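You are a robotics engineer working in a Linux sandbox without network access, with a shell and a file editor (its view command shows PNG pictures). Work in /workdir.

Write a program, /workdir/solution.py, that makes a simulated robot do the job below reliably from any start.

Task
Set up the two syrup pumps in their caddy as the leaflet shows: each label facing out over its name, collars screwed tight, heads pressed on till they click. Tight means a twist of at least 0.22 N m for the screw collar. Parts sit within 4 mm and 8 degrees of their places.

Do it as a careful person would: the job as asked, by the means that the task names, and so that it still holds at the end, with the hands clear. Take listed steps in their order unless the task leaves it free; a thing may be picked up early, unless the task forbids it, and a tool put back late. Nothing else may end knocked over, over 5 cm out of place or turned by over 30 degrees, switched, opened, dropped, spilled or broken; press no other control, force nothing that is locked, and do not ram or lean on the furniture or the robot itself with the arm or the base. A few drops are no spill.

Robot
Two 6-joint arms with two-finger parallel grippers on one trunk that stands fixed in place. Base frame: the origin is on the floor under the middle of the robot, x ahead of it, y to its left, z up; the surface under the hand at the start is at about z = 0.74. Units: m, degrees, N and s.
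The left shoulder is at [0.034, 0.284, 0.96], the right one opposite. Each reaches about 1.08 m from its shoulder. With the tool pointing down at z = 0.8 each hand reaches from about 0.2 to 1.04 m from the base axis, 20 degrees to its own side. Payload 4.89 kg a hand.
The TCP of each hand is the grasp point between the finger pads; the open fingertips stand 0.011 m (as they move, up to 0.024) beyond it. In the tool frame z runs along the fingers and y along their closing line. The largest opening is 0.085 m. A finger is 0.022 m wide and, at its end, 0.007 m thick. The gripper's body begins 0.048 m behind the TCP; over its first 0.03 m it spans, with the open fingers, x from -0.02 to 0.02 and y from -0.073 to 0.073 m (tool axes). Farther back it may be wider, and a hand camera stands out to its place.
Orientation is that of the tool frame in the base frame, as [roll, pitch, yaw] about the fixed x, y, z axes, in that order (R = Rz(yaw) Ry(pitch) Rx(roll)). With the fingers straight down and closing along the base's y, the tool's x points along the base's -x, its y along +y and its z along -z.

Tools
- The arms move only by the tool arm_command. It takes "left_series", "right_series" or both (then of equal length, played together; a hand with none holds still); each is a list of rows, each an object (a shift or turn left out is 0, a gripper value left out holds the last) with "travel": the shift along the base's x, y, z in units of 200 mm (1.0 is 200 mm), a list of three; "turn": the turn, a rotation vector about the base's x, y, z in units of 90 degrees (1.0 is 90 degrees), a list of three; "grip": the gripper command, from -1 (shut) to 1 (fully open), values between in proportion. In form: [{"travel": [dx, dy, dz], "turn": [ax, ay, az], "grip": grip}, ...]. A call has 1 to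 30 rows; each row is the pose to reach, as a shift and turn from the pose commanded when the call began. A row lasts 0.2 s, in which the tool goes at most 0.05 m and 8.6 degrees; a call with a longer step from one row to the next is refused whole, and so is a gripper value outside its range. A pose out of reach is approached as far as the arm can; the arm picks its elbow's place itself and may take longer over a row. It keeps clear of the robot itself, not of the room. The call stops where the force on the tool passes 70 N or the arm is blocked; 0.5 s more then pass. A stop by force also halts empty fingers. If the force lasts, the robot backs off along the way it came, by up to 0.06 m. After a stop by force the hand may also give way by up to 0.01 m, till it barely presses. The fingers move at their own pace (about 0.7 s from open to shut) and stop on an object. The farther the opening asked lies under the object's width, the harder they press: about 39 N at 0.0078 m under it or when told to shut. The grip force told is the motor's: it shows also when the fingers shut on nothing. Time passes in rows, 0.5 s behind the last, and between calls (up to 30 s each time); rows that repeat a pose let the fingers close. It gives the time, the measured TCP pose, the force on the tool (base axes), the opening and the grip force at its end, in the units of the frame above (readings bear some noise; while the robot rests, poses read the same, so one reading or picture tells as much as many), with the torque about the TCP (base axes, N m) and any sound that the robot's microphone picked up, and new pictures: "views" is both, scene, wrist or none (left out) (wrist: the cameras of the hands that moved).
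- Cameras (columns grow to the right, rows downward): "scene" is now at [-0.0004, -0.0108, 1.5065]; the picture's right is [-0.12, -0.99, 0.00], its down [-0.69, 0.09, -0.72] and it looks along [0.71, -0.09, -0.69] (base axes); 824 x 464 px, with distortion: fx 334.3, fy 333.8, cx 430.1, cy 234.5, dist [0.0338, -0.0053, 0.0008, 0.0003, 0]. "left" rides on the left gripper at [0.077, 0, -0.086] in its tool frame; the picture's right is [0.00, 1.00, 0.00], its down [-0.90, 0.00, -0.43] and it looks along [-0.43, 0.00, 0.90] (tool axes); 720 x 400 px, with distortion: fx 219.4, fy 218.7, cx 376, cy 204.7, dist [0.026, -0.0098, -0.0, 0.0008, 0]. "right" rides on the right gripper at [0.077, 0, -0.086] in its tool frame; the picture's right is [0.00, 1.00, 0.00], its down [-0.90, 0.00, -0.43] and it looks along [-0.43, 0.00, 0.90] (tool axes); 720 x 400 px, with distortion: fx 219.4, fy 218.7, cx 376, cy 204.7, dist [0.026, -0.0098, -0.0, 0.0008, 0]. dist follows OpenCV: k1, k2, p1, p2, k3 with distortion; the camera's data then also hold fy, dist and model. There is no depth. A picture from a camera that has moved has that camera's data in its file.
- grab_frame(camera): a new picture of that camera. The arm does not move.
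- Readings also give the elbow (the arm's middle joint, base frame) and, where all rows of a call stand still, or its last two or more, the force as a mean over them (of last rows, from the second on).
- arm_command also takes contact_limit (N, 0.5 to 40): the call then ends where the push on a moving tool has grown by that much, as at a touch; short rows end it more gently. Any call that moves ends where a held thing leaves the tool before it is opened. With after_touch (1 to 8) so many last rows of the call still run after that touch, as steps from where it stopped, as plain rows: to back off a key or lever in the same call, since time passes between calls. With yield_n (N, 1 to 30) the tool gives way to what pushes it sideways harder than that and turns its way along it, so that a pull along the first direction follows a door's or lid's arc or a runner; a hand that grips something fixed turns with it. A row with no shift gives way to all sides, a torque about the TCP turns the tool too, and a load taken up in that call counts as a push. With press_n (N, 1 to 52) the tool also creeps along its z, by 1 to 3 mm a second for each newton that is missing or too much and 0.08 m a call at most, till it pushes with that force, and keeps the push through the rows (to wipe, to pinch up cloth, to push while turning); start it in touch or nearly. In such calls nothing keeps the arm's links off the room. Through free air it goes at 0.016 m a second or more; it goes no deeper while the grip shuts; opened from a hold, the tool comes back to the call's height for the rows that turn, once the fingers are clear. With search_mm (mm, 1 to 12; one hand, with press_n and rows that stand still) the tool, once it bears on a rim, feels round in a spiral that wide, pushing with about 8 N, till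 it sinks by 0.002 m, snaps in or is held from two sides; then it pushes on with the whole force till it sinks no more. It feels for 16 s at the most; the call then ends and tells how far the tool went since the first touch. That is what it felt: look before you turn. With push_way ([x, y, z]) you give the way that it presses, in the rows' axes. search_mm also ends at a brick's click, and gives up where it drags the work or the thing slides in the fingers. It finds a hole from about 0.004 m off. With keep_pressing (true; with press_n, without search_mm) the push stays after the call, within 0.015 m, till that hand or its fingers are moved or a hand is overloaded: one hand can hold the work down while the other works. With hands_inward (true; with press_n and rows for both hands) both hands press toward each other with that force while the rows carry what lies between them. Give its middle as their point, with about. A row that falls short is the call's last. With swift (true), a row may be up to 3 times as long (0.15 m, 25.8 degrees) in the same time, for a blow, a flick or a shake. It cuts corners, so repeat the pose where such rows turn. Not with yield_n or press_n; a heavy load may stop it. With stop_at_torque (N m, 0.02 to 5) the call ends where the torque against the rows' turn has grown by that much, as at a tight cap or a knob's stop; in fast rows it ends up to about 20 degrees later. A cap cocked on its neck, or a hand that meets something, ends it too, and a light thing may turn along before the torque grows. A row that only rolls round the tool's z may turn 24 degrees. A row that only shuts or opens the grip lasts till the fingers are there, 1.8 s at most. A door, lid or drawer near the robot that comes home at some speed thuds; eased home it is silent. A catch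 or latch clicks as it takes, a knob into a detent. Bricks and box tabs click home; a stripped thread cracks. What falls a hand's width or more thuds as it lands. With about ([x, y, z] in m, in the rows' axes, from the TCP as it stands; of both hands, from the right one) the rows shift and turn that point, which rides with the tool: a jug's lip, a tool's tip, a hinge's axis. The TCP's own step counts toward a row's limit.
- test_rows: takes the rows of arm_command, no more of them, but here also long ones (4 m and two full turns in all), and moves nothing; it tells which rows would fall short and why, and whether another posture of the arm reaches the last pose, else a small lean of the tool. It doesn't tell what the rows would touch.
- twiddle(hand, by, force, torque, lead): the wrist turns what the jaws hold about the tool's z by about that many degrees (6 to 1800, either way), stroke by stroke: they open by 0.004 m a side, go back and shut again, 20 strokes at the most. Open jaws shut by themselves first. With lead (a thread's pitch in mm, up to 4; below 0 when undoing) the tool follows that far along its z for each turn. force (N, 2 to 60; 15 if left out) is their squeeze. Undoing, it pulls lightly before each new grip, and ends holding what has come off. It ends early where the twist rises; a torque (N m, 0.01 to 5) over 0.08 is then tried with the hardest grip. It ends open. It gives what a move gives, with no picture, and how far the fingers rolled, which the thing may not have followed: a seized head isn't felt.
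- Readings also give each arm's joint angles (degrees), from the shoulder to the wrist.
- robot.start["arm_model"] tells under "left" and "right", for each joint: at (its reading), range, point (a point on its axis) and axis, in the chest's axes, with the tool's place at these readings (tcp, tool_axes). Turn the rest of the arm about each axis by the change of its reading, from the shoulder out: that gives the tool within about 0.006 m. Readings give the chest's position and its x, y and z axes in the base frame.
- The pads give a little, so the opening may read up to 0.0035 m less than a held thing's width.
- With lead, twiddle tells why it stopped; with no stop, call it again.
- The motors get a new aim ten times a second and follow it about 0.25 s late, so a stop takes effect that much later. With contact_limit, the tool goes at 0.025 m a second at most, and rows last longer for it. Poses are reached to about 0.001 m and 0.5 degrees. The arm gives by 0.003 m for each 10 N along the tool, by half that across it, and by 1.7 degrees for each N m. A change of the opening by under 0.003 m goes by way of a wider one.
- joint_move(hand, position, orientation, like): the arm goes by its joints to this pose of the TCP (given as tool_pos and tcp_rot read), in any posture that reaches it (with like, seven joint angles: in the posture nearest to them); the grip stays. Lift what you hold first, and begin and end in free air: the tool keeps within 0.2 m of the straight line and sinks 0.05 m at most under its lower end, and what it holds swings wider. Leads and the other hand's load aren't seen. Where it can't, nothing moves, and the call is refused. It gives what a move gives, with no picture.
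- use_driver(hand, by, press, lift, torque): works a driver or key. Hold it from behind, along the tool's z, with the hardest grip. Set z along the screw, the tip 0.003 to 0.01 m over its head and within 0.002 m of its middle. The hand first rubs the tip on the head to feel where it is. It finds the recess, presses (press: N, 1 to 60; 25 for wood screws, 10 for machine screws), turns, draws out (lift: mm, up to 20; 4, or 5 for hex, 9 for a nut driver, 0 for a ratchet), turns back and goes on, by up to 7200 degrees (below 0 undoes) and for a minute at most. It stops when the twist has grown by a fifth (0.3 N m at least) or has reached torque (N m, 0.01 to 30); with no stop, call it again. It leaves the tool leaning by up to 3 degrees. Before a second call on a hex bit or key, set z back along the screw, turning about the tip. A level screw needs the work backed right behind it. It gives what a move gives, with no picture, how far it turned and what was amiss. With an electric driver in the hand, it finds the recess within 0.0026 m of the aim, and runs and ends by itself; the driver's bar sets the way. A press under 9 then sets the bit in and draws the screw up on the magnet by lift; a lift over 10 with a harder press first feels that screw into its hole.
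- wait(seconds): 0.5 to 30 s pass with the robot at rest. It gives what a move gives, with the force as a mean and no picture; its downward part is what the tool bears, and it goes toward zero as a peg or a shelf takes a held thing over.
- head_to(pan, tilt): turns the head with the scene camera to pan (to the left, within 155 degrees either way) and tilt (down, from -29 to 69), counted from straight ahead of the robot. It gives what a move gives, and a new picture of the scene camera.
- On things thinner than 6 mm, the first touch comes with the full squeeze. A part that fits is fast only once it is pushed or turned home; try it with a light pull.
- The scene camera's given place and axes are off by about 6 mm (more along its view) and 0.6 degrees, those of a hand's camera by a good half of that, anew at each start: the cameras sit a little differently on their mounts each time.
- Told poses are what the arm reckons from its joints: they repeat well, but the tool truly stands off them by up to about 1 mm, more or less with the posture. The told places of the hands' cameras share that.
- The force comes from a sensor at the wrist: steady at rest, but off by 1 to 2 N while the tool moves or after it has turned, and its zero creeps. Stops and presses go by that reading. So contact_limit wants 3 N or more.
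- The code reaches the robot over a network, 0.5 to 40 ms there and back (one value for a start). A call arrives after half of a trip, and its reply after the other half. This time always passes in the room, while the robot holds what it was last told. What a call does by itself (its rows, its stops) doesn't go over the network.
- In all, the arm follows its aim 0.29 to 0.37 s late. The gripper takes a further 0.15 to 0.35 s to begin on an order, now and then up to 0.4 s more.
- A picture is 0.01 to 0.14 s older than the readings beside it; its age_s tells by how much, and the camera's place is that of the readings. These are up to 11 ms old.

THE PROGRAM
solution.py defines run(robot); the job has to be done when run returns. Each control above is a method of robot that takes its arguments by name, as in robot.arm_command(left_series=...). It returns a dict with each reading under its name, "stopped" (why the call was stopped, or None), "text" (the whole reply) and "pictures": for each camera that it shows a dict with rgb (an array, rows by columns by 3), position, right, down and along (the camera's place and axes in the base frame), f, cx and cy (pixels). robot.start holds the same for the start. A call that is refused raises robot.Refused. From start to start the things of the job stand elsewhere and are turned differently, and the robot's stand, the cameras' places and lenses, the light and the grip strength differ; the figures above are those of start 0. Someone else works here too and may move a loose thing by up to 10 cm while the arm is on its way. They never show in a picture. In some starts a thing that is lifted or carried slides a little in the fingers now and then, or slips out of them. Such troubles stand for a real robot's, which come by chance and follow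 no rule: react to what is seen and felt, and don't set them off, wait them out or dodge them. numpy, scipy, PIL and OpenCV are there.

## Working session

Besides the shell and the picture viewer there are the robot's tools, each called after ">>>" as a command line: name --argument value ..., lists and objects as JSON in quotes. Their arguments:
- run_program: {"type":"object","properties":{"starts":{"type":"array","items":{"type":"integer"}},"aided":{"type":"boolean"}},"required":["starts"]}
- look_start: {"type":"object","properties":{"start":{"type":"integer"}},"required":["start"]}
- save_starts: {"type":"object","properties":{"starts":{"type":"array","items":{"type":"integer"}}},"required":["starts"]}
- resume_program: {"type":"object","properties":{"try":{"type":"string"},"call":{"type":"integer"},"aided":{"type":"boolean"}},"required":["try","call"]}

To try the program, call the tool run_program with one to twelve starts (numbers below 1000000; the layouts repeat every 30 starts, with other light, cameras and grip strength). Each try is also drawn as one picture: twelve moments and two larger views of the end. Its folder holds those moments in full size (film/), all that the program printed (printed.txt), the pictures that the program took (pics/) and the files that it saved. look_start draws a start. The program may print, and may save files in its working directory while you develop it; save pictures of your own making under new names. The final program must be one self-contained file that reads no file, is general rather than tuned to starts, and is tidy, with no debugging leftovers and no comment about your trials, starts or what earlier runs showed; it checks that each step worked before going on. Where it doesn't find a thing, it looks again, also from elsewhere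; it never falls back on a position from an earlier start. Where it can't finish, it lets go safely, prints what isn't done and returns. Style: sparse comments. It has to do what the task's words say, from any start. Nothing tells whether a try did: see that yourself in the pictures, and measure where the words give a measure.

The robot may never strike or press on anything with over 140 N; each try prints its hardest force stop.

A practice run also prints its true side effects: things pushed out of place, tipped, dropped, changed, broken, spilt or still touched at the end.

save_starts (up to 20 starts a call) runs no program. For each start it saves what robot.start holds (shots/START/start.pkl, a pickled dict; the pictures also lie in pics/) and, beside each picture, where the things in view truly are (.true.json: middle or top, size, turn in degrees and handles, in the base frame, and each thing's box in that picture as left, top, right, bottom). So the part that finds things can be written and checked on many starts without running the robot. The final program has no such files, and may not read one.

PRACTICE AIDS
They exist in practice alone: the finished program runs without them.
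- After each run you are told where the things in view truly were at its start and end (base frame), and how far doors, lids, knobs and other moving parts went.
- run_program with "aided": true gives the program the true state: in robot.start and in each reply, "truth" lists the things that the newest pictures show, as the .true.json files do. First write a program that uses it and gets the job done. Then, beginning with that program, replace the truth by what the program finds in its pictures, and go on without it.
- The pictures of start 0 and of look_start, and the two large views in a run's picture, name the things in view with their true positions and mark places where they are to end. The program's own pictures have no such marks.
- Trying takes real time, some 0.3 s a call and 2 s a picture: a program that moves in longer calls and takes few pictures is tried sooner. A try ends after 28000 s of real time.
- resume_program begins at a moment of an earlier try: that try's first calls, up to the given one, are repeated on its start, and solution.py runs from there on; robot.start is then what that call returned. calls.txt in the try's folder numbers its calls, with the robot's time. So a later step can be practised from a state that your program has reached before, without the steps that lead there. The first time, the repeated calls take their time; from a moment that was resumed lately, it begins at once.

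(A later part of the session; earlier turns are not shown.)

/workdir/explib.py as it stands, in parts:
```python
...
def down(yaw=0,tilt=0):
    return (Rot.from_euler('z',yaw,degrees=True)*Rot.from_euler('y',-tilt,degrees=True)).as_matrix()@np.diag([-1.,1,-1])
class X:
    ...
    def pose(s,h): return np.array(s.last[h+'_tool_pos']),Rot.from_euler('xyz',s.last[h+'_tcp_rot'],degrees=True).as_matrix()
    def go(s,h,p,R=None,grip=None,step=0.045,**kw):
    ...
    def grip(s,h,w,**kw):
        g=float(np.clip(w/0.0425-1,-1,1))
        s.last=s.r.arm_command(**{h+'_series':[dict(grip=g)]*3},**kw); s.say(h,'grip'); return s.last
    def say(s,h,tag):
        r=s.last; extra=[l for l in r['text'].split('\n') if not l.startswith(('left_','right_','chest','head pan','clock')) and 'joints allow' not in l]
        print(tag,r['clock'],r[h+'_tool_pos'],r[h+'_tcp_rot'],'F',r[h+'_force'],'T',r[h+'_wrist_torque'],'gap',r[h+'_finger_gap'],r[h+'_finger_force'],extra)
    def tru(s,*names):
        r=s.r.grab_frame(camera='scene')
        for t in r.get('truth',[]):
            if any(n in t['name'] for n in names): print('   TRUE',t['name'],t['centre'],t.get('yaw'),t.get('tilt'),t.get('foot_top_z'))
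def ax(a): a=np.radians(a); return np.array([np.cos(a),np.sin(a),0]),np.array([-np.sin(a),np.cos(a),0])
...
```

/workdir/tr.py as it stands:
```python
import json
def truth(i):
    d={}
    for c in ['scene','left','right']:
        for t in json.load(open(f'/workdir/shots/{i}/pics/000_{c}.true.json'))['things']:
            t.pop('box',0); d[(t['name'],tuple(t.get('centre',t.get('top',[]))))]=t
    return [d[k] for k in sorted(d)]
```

>>> resume_program --try "runs/006_start0" --call 72 --aided true

```text
start 0: the program ran to its end; ended at 228 s after 22 calls; force stops 0; side effects: none; picture: runs/008_start0/film.png
truly, at the start (base frame, m): syrup caddy middle [0.853, -0.049, 0.762], turned -78.0 degrees; drip catcher middle [0.734, -0.336, 0.748], turned -3.0 degrees; lime syrup bottle middle [0.992, -0.167, 0.806], turned 23.0 degrees; pump barrel middle [0.809, 0.098, 0.753], turned -25.0 degrees; pump plunger middle [0.732, 0.15, 0.792], turned -78.0 degrees; mango syrup bottle middle [0.739, -0.437, 0.806], turned -13.0 degrees; pump barrel middle [0.645, -0.098, 0.75], turned -153.0 degrees; pump plunger middle [0.672, 0.136, 0.792], turned -78.0 degrees; screw collar middle [0.979, -0.342, 0.756], turned -91.0 degrees; pump head middle [0.672, -0.001, 0.752], turned 107.0 degrees; screw collar middle [0.791, -0.194, 0.756], turned 99.0 degrees; pump head middle [0.85, -0.258, 0.752], turned 175.0 degrees; coffee press middle [0.705, -0.525, 0.757], turned -90.0 degrees; drying stand middle [0.763, 0.156, 0.803], turned -78.0 degrees; blue brewing cup middle [0.82, -0.525, 0.77], turned -90.0 degrees
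truly, at the end (base frame, m): syrup caddy middle [0.853, -0.049, 0.762], turned -78.0 degrees; drip catcher middle [0.824, -0.055, 0.756], turned -78.0 degrees; lime syrup bottle middle [0.992, -0.167, 0.806], turned 23.0 degrees; pump barrel middle [0.809, 0.098, 0.753], turned -25.0 degrees; pump plunger middle [0.732, 0.15, 0.792], turned -78.0 degrees; mango syrup bottle middle [0.894, -0.091, 0.814], turned -80.0 degrees; pump barrel middle [0.894, -0.091, 0.829], turned 75.0 degrees; pump plunger middle [0.895, -0.091, 0.886], turned -92.0 degrees; screw collar middle [0.979, -0.342, 0.756], turned -91.0 degrees; pump head middle [0.916, -0.083, 0.932], turned 110.0 degrees; screw collar middle [0.894, -0.091, 0.883], turned 83.0 degrees; pump head middle [0.85, -0.258, 0.752], turned 175.0 degrees; syrup pump leaflet middle [1.171, 0.023, 0.873], turned -90.0 degrees; drying stand middle [0.763, 0.156, 0.803], turned -78.0 degrees; brown carton right bottom flap middle [0.71, 0.57, 0.744], turned to -0.0 degrees (shut 90.0, open 0.0); brown carton back bottom flap middle [0.706, 0.6, 0.751], turned to 0.0 degrees (shut 90.0, open 0.0)
truly, parts that move: brown carton right bottom flap turns from 90 (shut) to 0 (open) degrees: -0 at the start, -0 to -0 on the way, -0 at the end; brown carton back bottom flap turns from 90 (shut) to 0 (open) degrees: 0 at the start, 0 to 0 on the way, 0 at the end
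939] 110.0 2 [0.925, 0.952]
   TRUE pump head [0.85, -0.258, 0.752] 175.0 0 [0.74, 0.764]
press 213.5 [0.8921, -0.0916, 0.9532] [-179.7, 2.5, -160.0] F [0.3, 0.6, 3.7] T [-0.06, 0.04, 0.01] gap 0.0299 38.6 []
press 214.3 [0.8921, -0.0915, 0.953] [-179.7, 2.5, -160.0] F [0.3, 1.0, 4.8] T [-0.09, 0.04, 0.0] gap 0.0299 39.2 []
press 215.2 [0.8924, -0.0913, 0.952] [-179.7, 2.6, -160.0] F [-0.1, 0.6, 7.3] T [-0.03, 0.01, 0.0] gap 0.0299 39.2 []
press 216.0 [0.8927, -0.0911, 0.9513] [-179.6, 2.7, -160.0] F [0.1, 0.7, 8.7] T [-0.07, 0.02, 0.0] gap 0.0299 39.3 []
press 216.8 [0.8927, -0.0911, 0.9489] [-179.6, 2.6, -160.0] F [0.2, 0.5, 7.5] T [-0.05, 0.05, 0.01] gap 0.0299 39.1 []
press 217.7 [0.893, -0.0908, 0.9472] [-179.6, 2.6, -160.0] F [0.2, 0.0, 9.3] T [0.02, 0.02, 0.01] gap 0.0299 39.1 ['heard: snap']
press 218.5 [0.8929, -0.0912, 0.947] [-179.6, 2.8, -160.0] F [0.9, 0.4, 14.9] T [0.0, 0.14, 0.0] gap 0.0299 38.9 []
press 219.4 [0.893, -0.091, 0.9469] [-179.6, 2.8, -160.0] F [0.5, 0.3, 16.2] T [0.0, 0.09, 0.0] gap 0.0299 38.8 []
press 220.2 [0.8932, -0.0908, 0.9468] [-179.6, 2.9, -160.0] F [0.7, 0.4, 20.3] T [-0.04, 0.15, 0.0] gap 0.0299 38.8 []
press 221.0 [0.8929, -0.091, 0.9468] [-179.6, 3.0, -160.0] F [0.6, 0.2, 19.1] T [0.0, 0.15, 0.0] gap 0.0299 39.3 []
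press 221.9 [0.893, -0.091, 0.9467] [-179.6, 3.2, -160.0] F [0.7, 0.1, 24.0] T [0.08, 0.01, 0.0] gap 0.0299 38.6 []
press 222.7 [0.8929, -0.0908, 0.9464] [-179.6, 3.2, -160.0] F [1.0, 0.7, 27.8] T [-0.07, 0.12, -0.01] gap 0.0299 38.8 []
press 223.6 [0.8926, -0.0911, 0.9458] [-179.6, 3.4, -160.0] F [0.7, 1.2, 29.6] T [-0.04, 0.05, -0.01] gap 0.0299 38.7 []
press 224.5 [0.8931, -0.0911, 0.9445] [-179.6, 3.4, -160.0] F [0.4, 0.7, 30.3] T [-0.01, -0.02, 0.0] gap 0.0299 38.9 []
   TRUE pump plunger [0.732, 0.15, 0.792] -78.0 0 [0.746, 0.838]
   TRUE pump plunger [0.894, -0.091, 0.886] -92.0 0 [0.84, 0.932]
   TRUE pump head [0.915, -0.083, 0.932] 110.0 2 [0.919, 0.945]
   TRUE pump head [0.85, -0.258, 0.752] 175.0 0 [0.74, 0.764]
up 225.3 [0.8925, -0.0915, 0.9445] [-179.7, 2.9, -160.0] F [0.1, 0.7, 13.4] T [0.03, -0.07, 0.0] gap 0.0299 39.5 []
grip 227.6 [0.8927, -0.0915, 0.9439] [-179.7, 2.9, -160.0] F [0.6, -0.2, 0.0] T [0.04, 0.1, 0.0] gap 0.0499 0.0 []
   TRUE pump plunger [0.732, 0.15, 0.792] -78.0 0 [0.746, 0.838]
   TRUE pump plunger [0.895, -0.091, 0.886] -92.0 0 [0.84, 0.932]
   TRUE pump head [0.916, -0.083, 0.932] 110.0 0 [0.919, 0.944]
   TRUE pump head [0.85, -0.258, 0.752] 175.0 0 [0.74, 0.764]
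```

```bash
cd /workdir; cut -c1-170 runs/008*/printed.txt | grep -v "0.809, 0.098\|0.732, 0.15\|0.979, -0.3\|0.85, -0.258" | head -14;  cat explib.py > solution.py; cat >> solution.py <<'E'
def run(robot):
    x=X(robot); h='right'
    x.go('left',[0.5,0.45,1.08])
    t=[t for t in robot.start['truth'] if 'caddy' in t['name']][0]
    u,v=ax(t['yaw']); C=np.array(t['centre'])*[1,1,0]
    p=C+v*.02
    x.go(h,p+Z*.95,down(t['yaw']+90),grip=.3); x.go(h,p+Z*.785,step=.01,contact_limit=6); x.say(h,'down'); x.grip(h,0,views='wrist')
    for k in range(6):
        x.last=robot.arm_command(right_series=[dict(travel=[0,0,.002/.2])]); x.say(h,'lift')
        if x.last['right_force'][2]<-18: break
    x.tru('caddy')
    if k==5:
        x.go(h,x.pose(h)[0]+[.0,.07,0]); x.say(h,'moved'); x.go(h,x.pose(h)[0]-Z*.02,step=.003,contact_limit=10); x.say(h,'down')
    else:
        x.go(h,p+Z*.785)
    x.grip(h,.055); x.go(h,x.pose(h)[0]+Z*.15); x.tru('caddy')
E
```

```text
above 210.6 [0.8927, -0.0904, 0.9678] [179.8, 4.2, -160.0] F [0.4, -0.4, 0.1] T [0.07, 0.06, -0.02] gap 0.0299 39.4 []
STOP stopped in row 6 (right hand): the force on the tool changed by as much as was asked; the commanded pose now lies on the row's line, as far along as the tool got
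d1 212.6 [0.8922, -0.0916, 0.9534] [-179.7, 2.3, -160.0] F [0.5, 0.4, 0.0] T [-0.03, 0.05, 0.0] gap 0.0299 39.0 ["stopped in row 6 (right hand): the force on the tool cha
   TRUE pump plunger [0.894, -0.091, 0.886] -92.0 1 [0.84, 0.932]
   TRUE pump head [0.914, -0.084, 0.939] 110.0 2 [0.925, 0.952]
press 213.5 [0.8921, -0.0916, 0.9532] [-179.7, 2.5, -160.0] F [0.3, 0.6, 3.7] T [-0.06, 0.04, 0.01] gap 0.0299 38.6 []
press 214.3 [0.8921, -0.0915, 0.953] [-179.7, 2.5, -160.0] F [0.3, 1.0, 4.8] T [-0.09, 0.04, 0.0] gap 0.0299 39.2 []
press 215.2 [0.8924, -0.0913, 0.952] [-179.7, 2.6, -160.0] F [-0.1, 0.6, 7.3] T [-0.03, 0.01, 0.0] gap 0.0299 39.2 []
press 216.0 [0.8927, -0.0911, 0.9513] [-179.6, 2.7, -160.0] F [0.1, 0.7, 8.7] T [-0.07, 0.02, 0.0] gap 0.0299 39.3 []
press 216.8 [0.8927, -0.0911, 0.9489] [-179.6, 2.6, -160.0] F [0.2, 0.5, 7.5] T [-0.05, 0.05, 0.01] gap 0.0299 39.1 []
press 217.7 [0.893, -0.0908, 0.9472] [-179.6, 2.6, -160.0] F [0.2, 0.0, 9.3] T [0.02, 0.02, 0.01] gap 0.0299 39.1 ['heard: snap']
press 218.5 [0.8929, -0.0912, 0.947] [-179.6, 2.8, -160.0] F [0.9, 0.4, 14.9] T [0.0, 0.14, 0.0] gap 0.0299 38.9 []
press 219.4 [0.893, -0.091, 0.9469] [-179.6, 2.8, -160.0] F [0.5, 0.3, 16.2] T [0.0, 0.09, 0.0] gap 0.0299 38.8 []
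press 220.2 [0.8932, -0.0908, 0.9468] [-179.6, 2.9, -160.0] F [0.7, 0.4, 20.3] T [-0.04, 0.15, 0.0] gap 0.0299 38.8 []
```

>>> run_program --starts '[25]' --aided true

```text
start 25: the program ran to its end; ended at 26 s after 16 calls; force stops 0; side effects: none; picture: runs/009_start25/film.png
truly, at the start (base frame, m): syrup caddy middle [0.718, -0.05, 0.762], turned -91.0 degrees; drip catcher middle [0.549, -0.083, 0.748], turned -172.0 degrees; lime syrup bottle middle [0.655, -0.272, 0.806], turned -63.0 degrees; pump barrel middle [0.875, 0.136, 0.75], turned 7.0 degrees; pump plunger middle [0.637, 0.147, 0.792], turned -77.0 degrees; mango syrup bottle middle [0.851, -0.063, 0.806], turned -106.0 degrees; pump barrel middle [0.669, 0.214, 0.75], turned -91.0 degrees; pump plunger middle [0.577, 0.133, 0.792], turned -77.0 degrees; screw collar middle [0.594, -0.178, 0.756], turned 87.0 degrees; pump head middle [0.561, -0.329, 0.752], turned -21.0 degrees; screw collar middle [0.847, -0.214, 0.756], turned -14.0 degrees; pump head middle [0.776, -0.333, 0.752], turned 62.0 degrees; blue brewing cup middle [0.67, -0.475, 0.77], turned -90.0 degrees; coffee press middle [0.555, -0.475, 0.757], turned -90.0 degrees; red tape gun middle [0.674, 0.419, 0.769], turned 10.0 degrees; coffee glass middle [0.79, -0.475, 0.783], turned -90.0 degrees
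truly, at the end (base frame, m): syrup caddy middle [0.719, 0.017, 0.762], turned -91.0 degrees; drip catcher middle [0.549, -0.083, 0.748], turned -172.0 degrees; lime syrup bottle middle [0.655, -0.272, 0.806], turned -63.0 degrees; pump barrel middle [0.875, 0.136, 0.75], turned 7.0 degrees; pump plunger middle [0.637, 0.147, 0.792], turned -77.0 degrees; mango syrup bottle middle [0.851, -0.063, 0.806], turned -106.0 degrees; pump barrel middle [0.669, 0.214, 0.75], turned -91.0 degrees; pump plunger middle [0.577, 0.133, 0.792], turned -77.0 degrees; screw collar middle [0.594, -0.178, 0.756], turned 87.0 degrees; pump head middle [0.561, -0.329, 0.752], turned -21.0 degrees; screw collar middle [0.847, -0.214, 0.756], turned -14.0 degrees; pump head middle [0.776, -0.333, 0.752], turned 62.0 degrees; drying stand middle [0.668, 0.153, 0.803], turned -77.0 degrees; syrup pump leaflet middle [1.04, 0.031, 0.873], turned -91.0 degrees; red tape gun middle [0.674, 0.419, 0.769], turned 10.0 degrees; brown carton right bottom flap middle [0.56, 0.62, 0.744], turned to -0.0 degrees (shut 90.0, open 0.0)
truly, parts that move: brown carton right bottom flap turns from 90 (shut) to 0 (open) degrees: -0 at the start, -0 to -0 on the way, -0 at the end
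down 11.3 [0.7384, -0.0514, 0.7855] [180.0, -0.1, 179.0] F [-0.1, -0.2, 0.2] T [0.03, -0.05, 0.0] gap 0.0551 0.2 []
grip 12.9 [0.7384, -0.05, 0.786] [179.8, 0.0, 179.3] F [0.5, 2.8, 0.1] T [0.14, -0.17, 0.07] gap 0.0418 24.3 []
lift 13.7 [0.7384, -0.05, 0.786] [179.8, 0.0, 179.4] F [2.1, 4.0, -1.5] T [-0.24, 0.25, 0.02] gap 0.0418 24.7 []
lift 14.6 [0.7382, -0.0503, 0.786] [179.8, -0.1, 179.3] F [1.9, 3.6, -5.1] T [-0.29, 0.25, 0.01] gap 0.0418 24.6 []
lift 15.4 [0.7375, -0.0516, 0.786] [179.9, -0.1, 179.2] F [-0.2, 0.3, -12.6] T [-0.03, -0.08, -0.02] gap 0.0418 25.3 []
lift 16.2 [0.7385, -0.0517, 0.7891] [179.9, 0.3, 179.2] F [-0.1, 0.2, -13.7] T [-0.02, -0.21, 0.0] gap 0.0418 24.7 []
lift 17.1 [0.7386, -0.0516, 0.7912] [179.9, 0.3, 179.2] F [0.1, -0.1, -14.0] T [0.0, -0.16, -0.01] gap 0.0418 24.7 []
lift 17.9 [0.7389, -0.0516, 0.7975] [179.9, 0.2, 179.2] F [-0.2, -0.2, -13.6] T [0.02, -0.2, 0.0] gap 0.0418 24.6 []
   TRUE syrup caddy [0.719, -0.052, 0.773] -91.0 1 [0.749, 0.797]
moved 19.9 [0.7387, 0.0182, 0.7976] [179.8, 0.0, 179.1] F [0.1, 0.3, -14.1] T [-0.04, -0.17, 0.01] gap 0.0418 24.3 []
STOP stopped in row 7 (right hand): the force on the tool changed by as much as was asked; the commanded pose now lies on the row's line, as far along as the tool got
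down 21.9 [0.7388, 0.0177, 0.7863] [179.9, -0.6, 179.2] F [-0.6, 0.2, -10.5] T [0.01, 0.01, 0.08] gap 0.0418 24.9 ["stopped in row 7 (right hand): the force on the tool changed by as much as was asked; the commanded pose now lies on the row's line, as far along as the tool got"]
grip 24.4 [0.7378, 0.0187, 0.7865] [179.9, -0.1, 179.2] F [0.0, -0.4, 0.1] T [0.05, 0.0, 0.01] gap 0.0551 0.0 []
   TRUE syrup caddy [0.719, 0.017, 0.762] -91.0 0 [0.74, 0.785]
```

```bash
cd /workdir; cat explib.py > solution.py; cat >> solution.py <<'E'
def run(robot):
    x=X(robot); h='right'
    x.go(h,[.894,-.091,.8965],down(0)); x.grip(h,0)
    for k in range(22):
        x.last=robot.arm_command(right_series=[dict(turn=[0,0,-3/90])]*3); x.say(h,'turn')
        if k%4==3: x.tru('collar','mango','caddy')
        if abs(x.last['right_wrist_torque'][2])>0.9 or 'heard' in x.last: break
    x.tru('collar','mango','caddy');x.grip(h,.05); x.tru('collar','mango','caddy')
    for s in (1,-1):
        x.last=robot.arm_command(right_series=[dict(turn=[0,0,s*20*k/90]) for k in range(1,9)],stop_at_torque=.2); x.say(h,'free')
E
```

```text
(no output)
```

>>> resume_program --try "runs/006_start0" --call 63 --aided true

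```text
start 0: the program ran to its end; ended at 224 s after 34 calls; force stops 0; side effects: none; picture: runs/010_start0/film.png
truly, at the start (base frame, m): syrup caddy middle [0.853, -0.049, 0.762], turned -78.0 degrees; drip catcher middle [0.734, -0.336, 0.748], turned -3.0 degrees; lime syrup bottle middle [0.992, -0.167, 0.806], turned 23.0 degrees; pump barrel middle [0.809, 0.098, 0.753], turned -25.0 degrees; pump plunger middle [0.732, 0.15, 0.792], turned -78.0 degrees; mango syrup bottle middle [0.739, -0.437, 0.806], turned -13.0 degrees; pump barrel middle [0.645, -0.098, 0.75], turned -153.0 degrees; pump plunger middle [0.672, 0.136, 0.792], turned -78.0 degrees; screw collar middle [0.979, -0.342, 0.756], turned -91.0 degrees; pump head middle [0.672, -0.001, 0.752], turned 107.0 degrees; screw collar middle [0.791, -0.194, 0.756], turned 99.0 degrees; pump head middle [0.85, -0.258, 0.752], turned 175.0 degrees; coffee press middle [0.705, -0.525, 0.757], turned -90.0 degrees; drying stand middle [0.763, 0.156, 0.803], turned -78.0 degrees; blue brewing cup middle [0.82, -0.525, 0.77], turned -90.0 degrees
truly, at the end (base frame, m): syrup caddy middle [0.855, -0.048, 0.762], turned -80.0 degrees; drip catcher middle [0.825, -0.053, 0.756], turned -80.0 degrees; lime syrup bottle middle [0.992, -0.167, 0.806], turned 23.0 degrees; pump barrel middle [0.809, 0.098, 0.753], turned -25.0 degrees; pump plunger middle [0.732, 0.15, 0.792], turned -78.0 degrees; mango syrup bottle middle [0.894, -0.091, 0.814], turned -85.0 degrees; pump barrel middle [0.894, -0.091, 0.829], turned 67.0 degrees; pump plunger middle [0.894, -0.091, 0.886], turned -100.0 degrees; screw collar middle [0.979, -0.342, 0.756], turned -91.0 degrees; pump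 head middle [0.673, -0.001, 0.752], turned 107.0 degrees; screw collar middle [0.894, -0.091, 0.883], turned 72.0 degrees; pump head middle [0.85, -0.258, 0.752], turned 175.0 degrees; syrup pump leaflet middle [1.171, 0.023, 0.873], turned -90.0 degrees; drying stand middle [0.763, 0.156, 0.803], turned -78.0 degrees; brown carton right bottom flap middle [0.71, 0.57, 0.744], turned to -0.0 degrees (shut 90.0, open 0.0); brown carton back bottom flap middle [0.706, 0.6, 0.751], turned to 0.0 degrees (shut 90.0, open 0.0)
truly, parts that move: brown carton right bottom flap turns from 90 (shut) to 0 (open) degrees: -0 at the start, -0 to -0 on the way, -0 at the end; brown carton back bottom flap turns from 90 (shut) to 0 (open) degrees: 0 at the start, 0 to 0 on the way, 0 at the end
395 39.0 []
turn 207.4 [0.8938, -0.0917, 0.8962] [-179.9, -0.2, 132.9] F [-4.6, 0.8, -1.5] T [-0.22, -0.46, 0.61] gap 0.0395 38.8 []
   TRUE syrup caddy [0.854, -0.048, 0.762] -79.0 0 [0.74, 0.785]
   TRUE mango syrup bottle [0.894, -0.092, 0.814] -84.0 0 [0.748, 0.88]
   TRUE screw collar [0.979, -0.342, 0.756] -91.0 0 [0.74, 0.773]
   TRUE screw collar [0.894, -0.092, 0.883] 73.0 0 [0.867, 0.9]
turn 208.7 [0.8938, -0.0917, 0.8962] [-179.9, -0.2, 129.8] F [-2.3, 1.5, -1.0] T [-0.21, -0.53, 0.55] gap 0.0395 38.4 []
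turn 209.9 [0.8939, -0.0918, 0.8963] [-179.9, -0.3, 126.7] F [-3.0, 1.9, -1.5] T [-0.49, -0.33, 0.48] gap 0.0393 39.0 []
turn 211.2 [0.894, -0.0919, 0.8964] [-179.9, -0.3, 123.4] F [-3.0, 1.3, -1.3] T [-0.25, -0.47, 0.41] gap 0.0387 38.6 []
turn 212.4 [0.894, -0.092, 0.8966] [-179.8, -0.3, 120.1] F [-3.2, 1.6, -1.4] T [-0.29, -0.45, 0.36] gap 0.0385 38.5 []
   TRUE syrup caddy [0.854, -0.048, 0.762] -79.0 0 [0.74, 0.785]
   TRUE mango syrup bottle [0.894, -0.092, 0.814] -84.0 0 [0.748, 0.88]
   TRUE screw collar [0.979, -0.342, 0.756] -91.0 0 [0.74, 0.773]
   TRUE screw collar [0.894, -0.092, 0.883] 73.0 0 [0.867, 0.9]
turn 213.7 [0.894, -0.092, 0.8966] [-179.8, -0.3, 118.1] F [-4.4, 2.4, -1.6] T [-0.49, -0.51, 0.81] gap 0.0385 38.9 []
turn 214.9 [0.8939, -0.0918, 0.8966] [-180.0, -0.3, 115.0] F [-5.5, 1.9, -1.5] T [-0.37, -0.68, 0.86] gap 0.0385 38.4 []
   TRUE syrup caddy [0.855, -0.048, 0.763] -80.0 0 [0.74, 0.785]
   TRUE mango syrup bottle [0.894, -0.091, 0.814] -85.0 0 [0.748, 0.88]
   TRUE screw collar [0.979, -0.342, 0.756] -91.0 0 [0.74, 0.773]
   TRUE screw collar [0.894, -0.091, 0.883] 72.0 0 [0.867, 0.9]
grip 217.5 [0.8939, -0.0917, 0.8966] [180.0, -0.3, 113.9] F [-3.2, 2.4, -1.5] T [-0.38, -0.45, 0.1] gap 0.0504 0.2 []
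   TRUE syrup caddy [0.855, -0.048, 0.762] -80.0 0 [0.74, 0.785]
   TRUE mango syrup bottle [0.894, -0.091, 0.814] -85.0 0 [0.748, 0.88]
   TRUE screw collar [0.979, -0.342, 0.756] -91.0 0 [0.74, 0.773]
   TRUE screw collar [0.894, -0.091, 0.883] 72.0 0 [0.867, 0.9]
free 220.6 [0.8939, -0.0916, 0.8966] [179.9, -0.2, -104.4] F [5.9, -4.8, 2.7] T [0.8, 0.85, -0.2] gap 0.0504 0.1 ['stopped in row 8 (right hand): the torque grew by the amount asked; the commanded pose is now the measured one']
free 223.7 [0.8937, -0.0914, 0.8963] [-180.0, -0.2, 101.4] F [-6.6, 6.1, -2.9] T [-0.98, -0.95, 0.21] gap 0.0504 0.1 ['stopped in row 8 (right hand): the torque grew by the amount asked; the commanded pose is now the measured one']
```

```bash
cd /workdir; cut -c1-150 runs/010*/printed.txt | grep -v "0.979, -0.3" | head -22
```

```text
grip 186.5 [0.8939, -0.0915, 0.8963] [180.0, -0.2, 179.9] F [-0.3, 1.2, -0.1] T [-0.11, -0.06, 0.0] gap 0.0387 38.7 []
turn 187.8 [0.8941, -0.0913, 0.8963] [-179.9, -0.3, 177.0] F [-1.4, 1.1, -0.2] T [-0.15, -0.12, 0.03] gap 0.0387 39.0 []
turn 189.0 [0.894, -0.0912, 0.8962] [-179.8, -0.2, 173.8] F [-1.5, 1.5, 0.2] T [-0.19, -0.14, 0.06] gap 0.0387 39.0 []
turn 190.2 [0.894, -0.0912, 0.8962] [-179.8, -0.2, 171.2] F [-1.7, 0.9, -0.2] T [-0.14, -0.15, 0.08] gap 0.0387 39.2 []
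turn 191.5 [0.8941, -0.091, 0.8961] [-179.8, -0.4, 168.2] F [-5.0, -0.4, -0.9] T [-0.01, -0.12, 0.15] gap 0.0387 38.7 []
   TRUE syrup caddy [0.853, -0.049, 0.762] -78.0 0 [0.74, 0.785]
   TRUE mango syrup bottle [0.894, -0.091, 0.814] -83.0 0 [0.748, 0.88]
   TRUE screw collar [0.894, -0.091, 0.884] 90.0 0 [0.867, 0.9]
turn 192.7 [0.8941, -0.0911, 0.8961] [-179.8, -0.2, 165.0] F [-4.0, 0.5, -0.6] T [-0.1, -0.12, 0.19] gap 0.0385 38.6 []
turn 194.0 [0.8941, -0.0911, 0.8961] [-179.8, -0.2, 162.4] F [-2.2, 1.4, -0.5] T [-0.29, -0.24, 0.28] gap 0.0385 39.0 []
turn 195.2 [0.894, -0.0911, 0.8961] [-179.9, -0.2, 159.6] F [-1.4, 2.7, -0.2] T [-0.34, -0.32, 0.51] gap 0.0385 38.6 []
turn 196.4 [0.894, -0.091, 0.8961] [-179.9, -0.2, 156.8] F [-2.5, 0.4, 0.3] T [0.13, -0.28, 0.53] gap 0.0385 38.6 []
   TRUE syrup caddy [0.853, -0.049, 0.762] -78.0 0 [0.74, 0.785]
   TRUE mango syrup bottle [0.894, -0.091, 0.814] -83.0 0 [0.748, 0.88]
   TRUE screw collar [0.894, -0.091, 0.883] 81.0 0 [0.867, 0.9]
turn 197.7 [0.8939, -0.091, 0.8961] [-179.9, -0.3, 154.2] F [-2.1, 1.7, 0.1] T [-0.21, -0.12, 0.69] gap 0.038 38.4 []
turn 198.9 [0.8938, -0.091, 0.8961] [-179.9, -0.3, 151.4] F [-2.8, 1.7, 0.2] T [-0.39, -0.03, 0.87] gap 0.0385 38.5 []
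turn 200.2 [0.8942, -0.0909, 0.896] [-179.9, -0.4, 148.2] F [-5.5, 1.2, 0.0] T [-0.35, -0.04, 0.81] gap 0.0385 38.8 []
turn 201.4 [0.8939, -0.0914, 0.896] [180.0, -0.1, 145.2] F [-2.9, 1.5, -0.8] T [-0.43, -0.31, 0.83] gap 0.0387 38.9 []
   TRUE syrup caddy [0.854, -0.048, 0.762] -79.0 0 [0.74, 0.785]
   TRUE mango syrup bottle [0.894, -0.091, 0.814] -84.0 0 [0.748, 0.88]
   TRUE screw collar [0.894, -0.091, 0.883] 74.0 0 [0.867, 0.9]
```

```bash
mkdir -p /workdir/src /workdir/old; cd /workdir; mv cal.py plot.py old/; cat > src/a_geometry.py <<'E'
"""Sets up two syrup pumps in their caddy, in the order of the leaflet."""
import itertools

import cv2
import numpy as np
from scipy import ndimage
from scipy.spatial.transform import Rotation

TABLE = 0.74
X, Y, Z = np.eye(3)
HANDS = ("right", "left")
SIDE = {"right": -1.0, "left": 1.0}


class Trouble(Exception):
    """A step did not work."""


# ---------------------------------------------------------------- geometry

def norm(v):
    return np.linalg.norm(v, axis=-1)


def unit(v):
    return v / np.maximum(norm(v), 1e-12)[..., None]


def wrap(degrees):
    return (degrees + 180.0) % 360.0 - 180.0


def shift(offset):
    pose = np.eye(4)
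    pose[:3, 3] = offset
    return pose


def spin(rotvec):
    """Pose turned by a rotation vector in degrees."""
    pose = np.eye(4)
    pose[:3, :3] = cv2.Rodrigues(np.radians(np.asarray(rotvec, float)))[0]
    return pose


def spin_about(point, rotvec):
    return shift(point) @ spin(rotvec) @ shift(-np.asarray(point))


def on_table(x, y, yaw):
    return shift([x, y, TABLE]) @ spin(Z * yaw)


def inv(pose):
    return np.linalg.inv(pose)


def carry(pose, points):
    return np.asarray(points) @ pose[:3, :3].T + pose[:3, 3]


def turn_between(a, b):
    return Rotation.from_matrix(b[:3, :3] @ a[:3, :3].T).as_rotvec(degrees=True)


def apart(a, b):
    return norm(a[:3, 3] - b[:3, 3])


def yaw_of(pose):
    return np.degrees(np.arctan2(pose[1, 0], pose[0, 0]))


def tilt_of(pose):
    return np.degrees(np.arccos(np.clip(pose[2, 2], -1, 1)))


def blend(a, b, share):
    pose = spin(turn_between(a, b) * share) @ a
    pose[:3, 3] = a[:3, 3] + (b[:3, 3] - a[:3, 3]) * share
    return pose


def line(a, b, step=0.04, degrees=8.0):
    count = int(max(1, np.ceil(apart(a, b) / step), np.ceil(norm(turn_between(a, b)) / degrees)))
    return [blend(a, b, (k + 1) / count) for k in range(count)]


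DOWN = spin(Y * 180)


def pointing(yaw, tilt=0.0, roll=0.0):
    """Tool turned down; a positive tilt lowers its camera."""
    return spin(Z * yaw) @ spin(X * roll) @ spin(-Y * tilt) @ DOWN


# ---------------------------------------------------------------- the arms

MOUNT = np.array([0.06, -0.42, 0.96])
UPPER_ARM, FOREARM, OFFSET, WRIST, TOOL = 0.425, 0.392, 0.134, 0.1, 0.242
JOINT_LOW = np.array([-70, -40, 12, -45, 15, -170])
JOINT_HIGH = np.array([70, 105, 150, 260, 165, 170])
FULL_OPENING = 0.085


def mirror(hand):
    return np.array([1.0, -SIDE[hand], 1.0])


def distance_from(hand, point):
    return norm((np.asarray(point) - MOUNT * mirror(hand))[..., :2])


def solve_arm(hand, poses):
    """Joint angles (NaN out of reach) and the corner points of the arm, from the wrist inward."""
    flip = mirror(hand)
    poses = np.asarray(poses).reshape(-1, 4, 4)
    tool_x, tool_z = poses[:, :3, 0] * flip, poses[:, :3, 2] * flip
    wrist = poses[:, :3, 3] * flip - TOOL * tool_z - MOUNT
    with np.errstate(invalid="ignore"):
        q1 = np.arctan2(wrist[:, 1], wrist[:, 0]) - np.arcsin(OFFSET / norm(wrist[:, :2]))
        out = np.stack([np.cos(q1), np.sin(q1), 0 * q1], 1)
        across = np.cross(Z, out)
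        pitch = np.arctan2(-(tool_z * out).sum(1), -tool_z[:, 2])
        link = out * np.cos(pitch)[:, None] - Z * np.sin(pitch)[:, None]
        end = wrist - WRIST * link - OFFSET * across
        q3 = np.arccos(((end ** 2).sum(1) - UPPER_ARM ** 2 - FOREARM ** 2) / (2 * UPPER_ARM * FOREARM))
        q2 = (np.arctan2((end * out).sum(1), end[:, 2])
              - np.arctan2(FOREARM * np.sin(q3), UPPER_ARM + FOREARM * np.cos(q3)))
        q5 = np.arccos((tool_z * across).sum(1))
        q6 = np.arctan2(-(np.cross(tool_z, link) * tool_x).sum(1), -(link * tool_x).sum(1))
        joints = np.degrees(np.stack([q1, q2, q3, q2 + q3 - pitch, q5, q6], 1))
        joints[~((joints >= JOINT_LOW) & (joints <= JOINT_HIGH)).all(1)] = np.nan
    elbow = UPPER_ARM * (out * np.sin(q2)[:, None] + Z * np.cos(q2)[:, None])
    corners = np.stack([wrist, wrist - WRIST * link, end, elbow], 1)
    return joints, (corners + MOUNT) * flip


def fingertip(opening):
    """How far the fingertips stand beyond the TCP."""
    return np.sqrt(0.0571 ** 2 - (opening / 2 - 0.005) ** 2) - 0.032
E
cat > src/dev_log.py <<'E'


class Logged:
    """Development only: records every call."""
    def __init__(self, robot):
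        import pickle
        self.robot, self.start, self.Refused, self.n = robot, robot.start, robot.Refused, 0
        self.out = open("log.pkl", "wb"); self.pickle = pickle
        self.note("start", {}, robot.start)

    def note(self, name, args, reply):
        reply = dict(reply)
        reply["pictures"] = {k: dict(p, rgb=cv2.imencode(".png", p["rgb"])[1]) for k, p in (reply.get("pictures") or {}).items()}
        self.pickle.dump((name, args, reply), self.out); self.out.flush()

    def __getattr__(self, name):
        def call(**args):
            reply = getattr(self.robot, name)(**args)
            self.n += 1
            self.note(name, args, reply)
            return reply
        return call
E
cat > survey_exp.py <<'E'

SURVEY = ((0.56, 0.33, 0, 0), (0.56, 0.09, 0, 0), (0.66, 0.02, 75, 0), (0.82, 0.05, 0, 8),
          (0.88, 0.10, 150, 24), (0.90, 0.36, 90, 18), (0.80, 0.34, 0, 4))


def survey_pose(hand, x, y, yaw, lean):
    place = np.array([x, y * SIDE[hand], 1.01])
    out = unit((place - MOUNT * mirror(hand)) * [1, 1, 0])
    return shift(place) @ spin(np.cross(out, Z) * lean) @ pointing(-SIDE[hand] * yaw)


def run(robot):
    robot = Logged(robot)
    last = robot.start
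    def pose(h):
        T = shift(last[h + "_tool_pos"]); T[:3, :3] = Rotation.from_euler("xyz", last[h + "_tcp_rot"], degrees=True).as_matrix(); return T
    def go(h, T, **kw):
        nonlocal last
        a = pose(h); P = line(a, T) + [T]
        last = robot.arm_command(**{h + "_series": [dict(travel=list((p[:3, 3] - a[:3, 3]) / .2), turn=list(turn_between(a, p) / 90)) for p in P]}, **kw)
        if last["stopped"] or "reach" in last["text"]: print(last["text"])
    park = lambda h: shift([0.42, SIDE[h] * 0.55, 1.1]) @ DOWN
    go("left", park("left"))
    for h in HANDS:
        for s in SURVEY:
            go(h, survey_pose(h, *s), views="wrist")
        go(h, park(h))
    robot.grab_frame(camera="scene")
E
cat src/a_geometry.py src/dev_log.py survey_exp.py > solution.py
python3 -c "
from solution import *
for h in HANDS:
    print(np.round(solve_arm(h,[survey_pose(h,*s) for s in SURVEY]+[shift([0.42, SIDE[h] * 0.55, 1.1]) @ DOWN])[0],1))
print(solve_arm('left',shift([0.7395, 0.2005, 0.883])@pointing(-78,25))[0],'[-1.3, 33.3, 0.0, 91.1, 129.1, 65.4, -78.5]')
print(solve_arm('right',shift([0.6548, 0.0102, 0.8147])@pointing(-30,20))[0],'[31.1, 42.8, 0.0, 86.1, 138.7, 107.5, 59.9]')
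"; df -h /workdir | tail -1
```

```text
[[  -5.1    2.8  106.9  109.8   90.    -5.1]
 [  20.5   15.    92.6  107.6   90.    20.5]
 [  23.    31.6   68.6  100.3   90.   -52. ]
 [  16.5   46.8   45.4  100.1   88.7   16.5]
 [  11.4   43.8   57.4  124.9   86.  -137.7]
 [  -6.    40.4   60.5  118.6   86.9  -95.5]
 [  -4.4   32.8   67.9  104.6   89.3   -4.4]
 [ -40.3  -18.2  111.4   93.2   90.   -40.3]]
[[  -5.1    2.8  106.9  109.8   90.    -5.1]
 [  20.5   15.    92.6  107.6   90.    20.5]
 [  23.    31.6   68.6  100.3   90.   -52. ]
 [  16.5   46.8   45.4  100.1   88.7   16.5]
 [  11.4   43.8   57.4  124.9   86.  -137.7]
 [  -6.    40.4   60.5  118.6   86.9  -95.5]
 [  -4.4   32.8   67.9  104.6   89.3   -4.4]
 [ -40.3  -18.2  111.4   93.2   90.   -40.3]]
[[ -1.26816279  33.19750447  91.28971347 129.44989783  65.46642225
  -78.1884934 ]] [-1.3, 33.3, 0.0, 91.1, 129.1, 65.4, -78.5]
[[ 31.06630013  42.78518589  86.29998992 139.07188385 107.41731962
   59.53278115]] [31.1, 42.8, 0.0, 86.1, 138.7, 107.5, 59.9]
/dev/vda        252G  1.6G   80G   2% /
```

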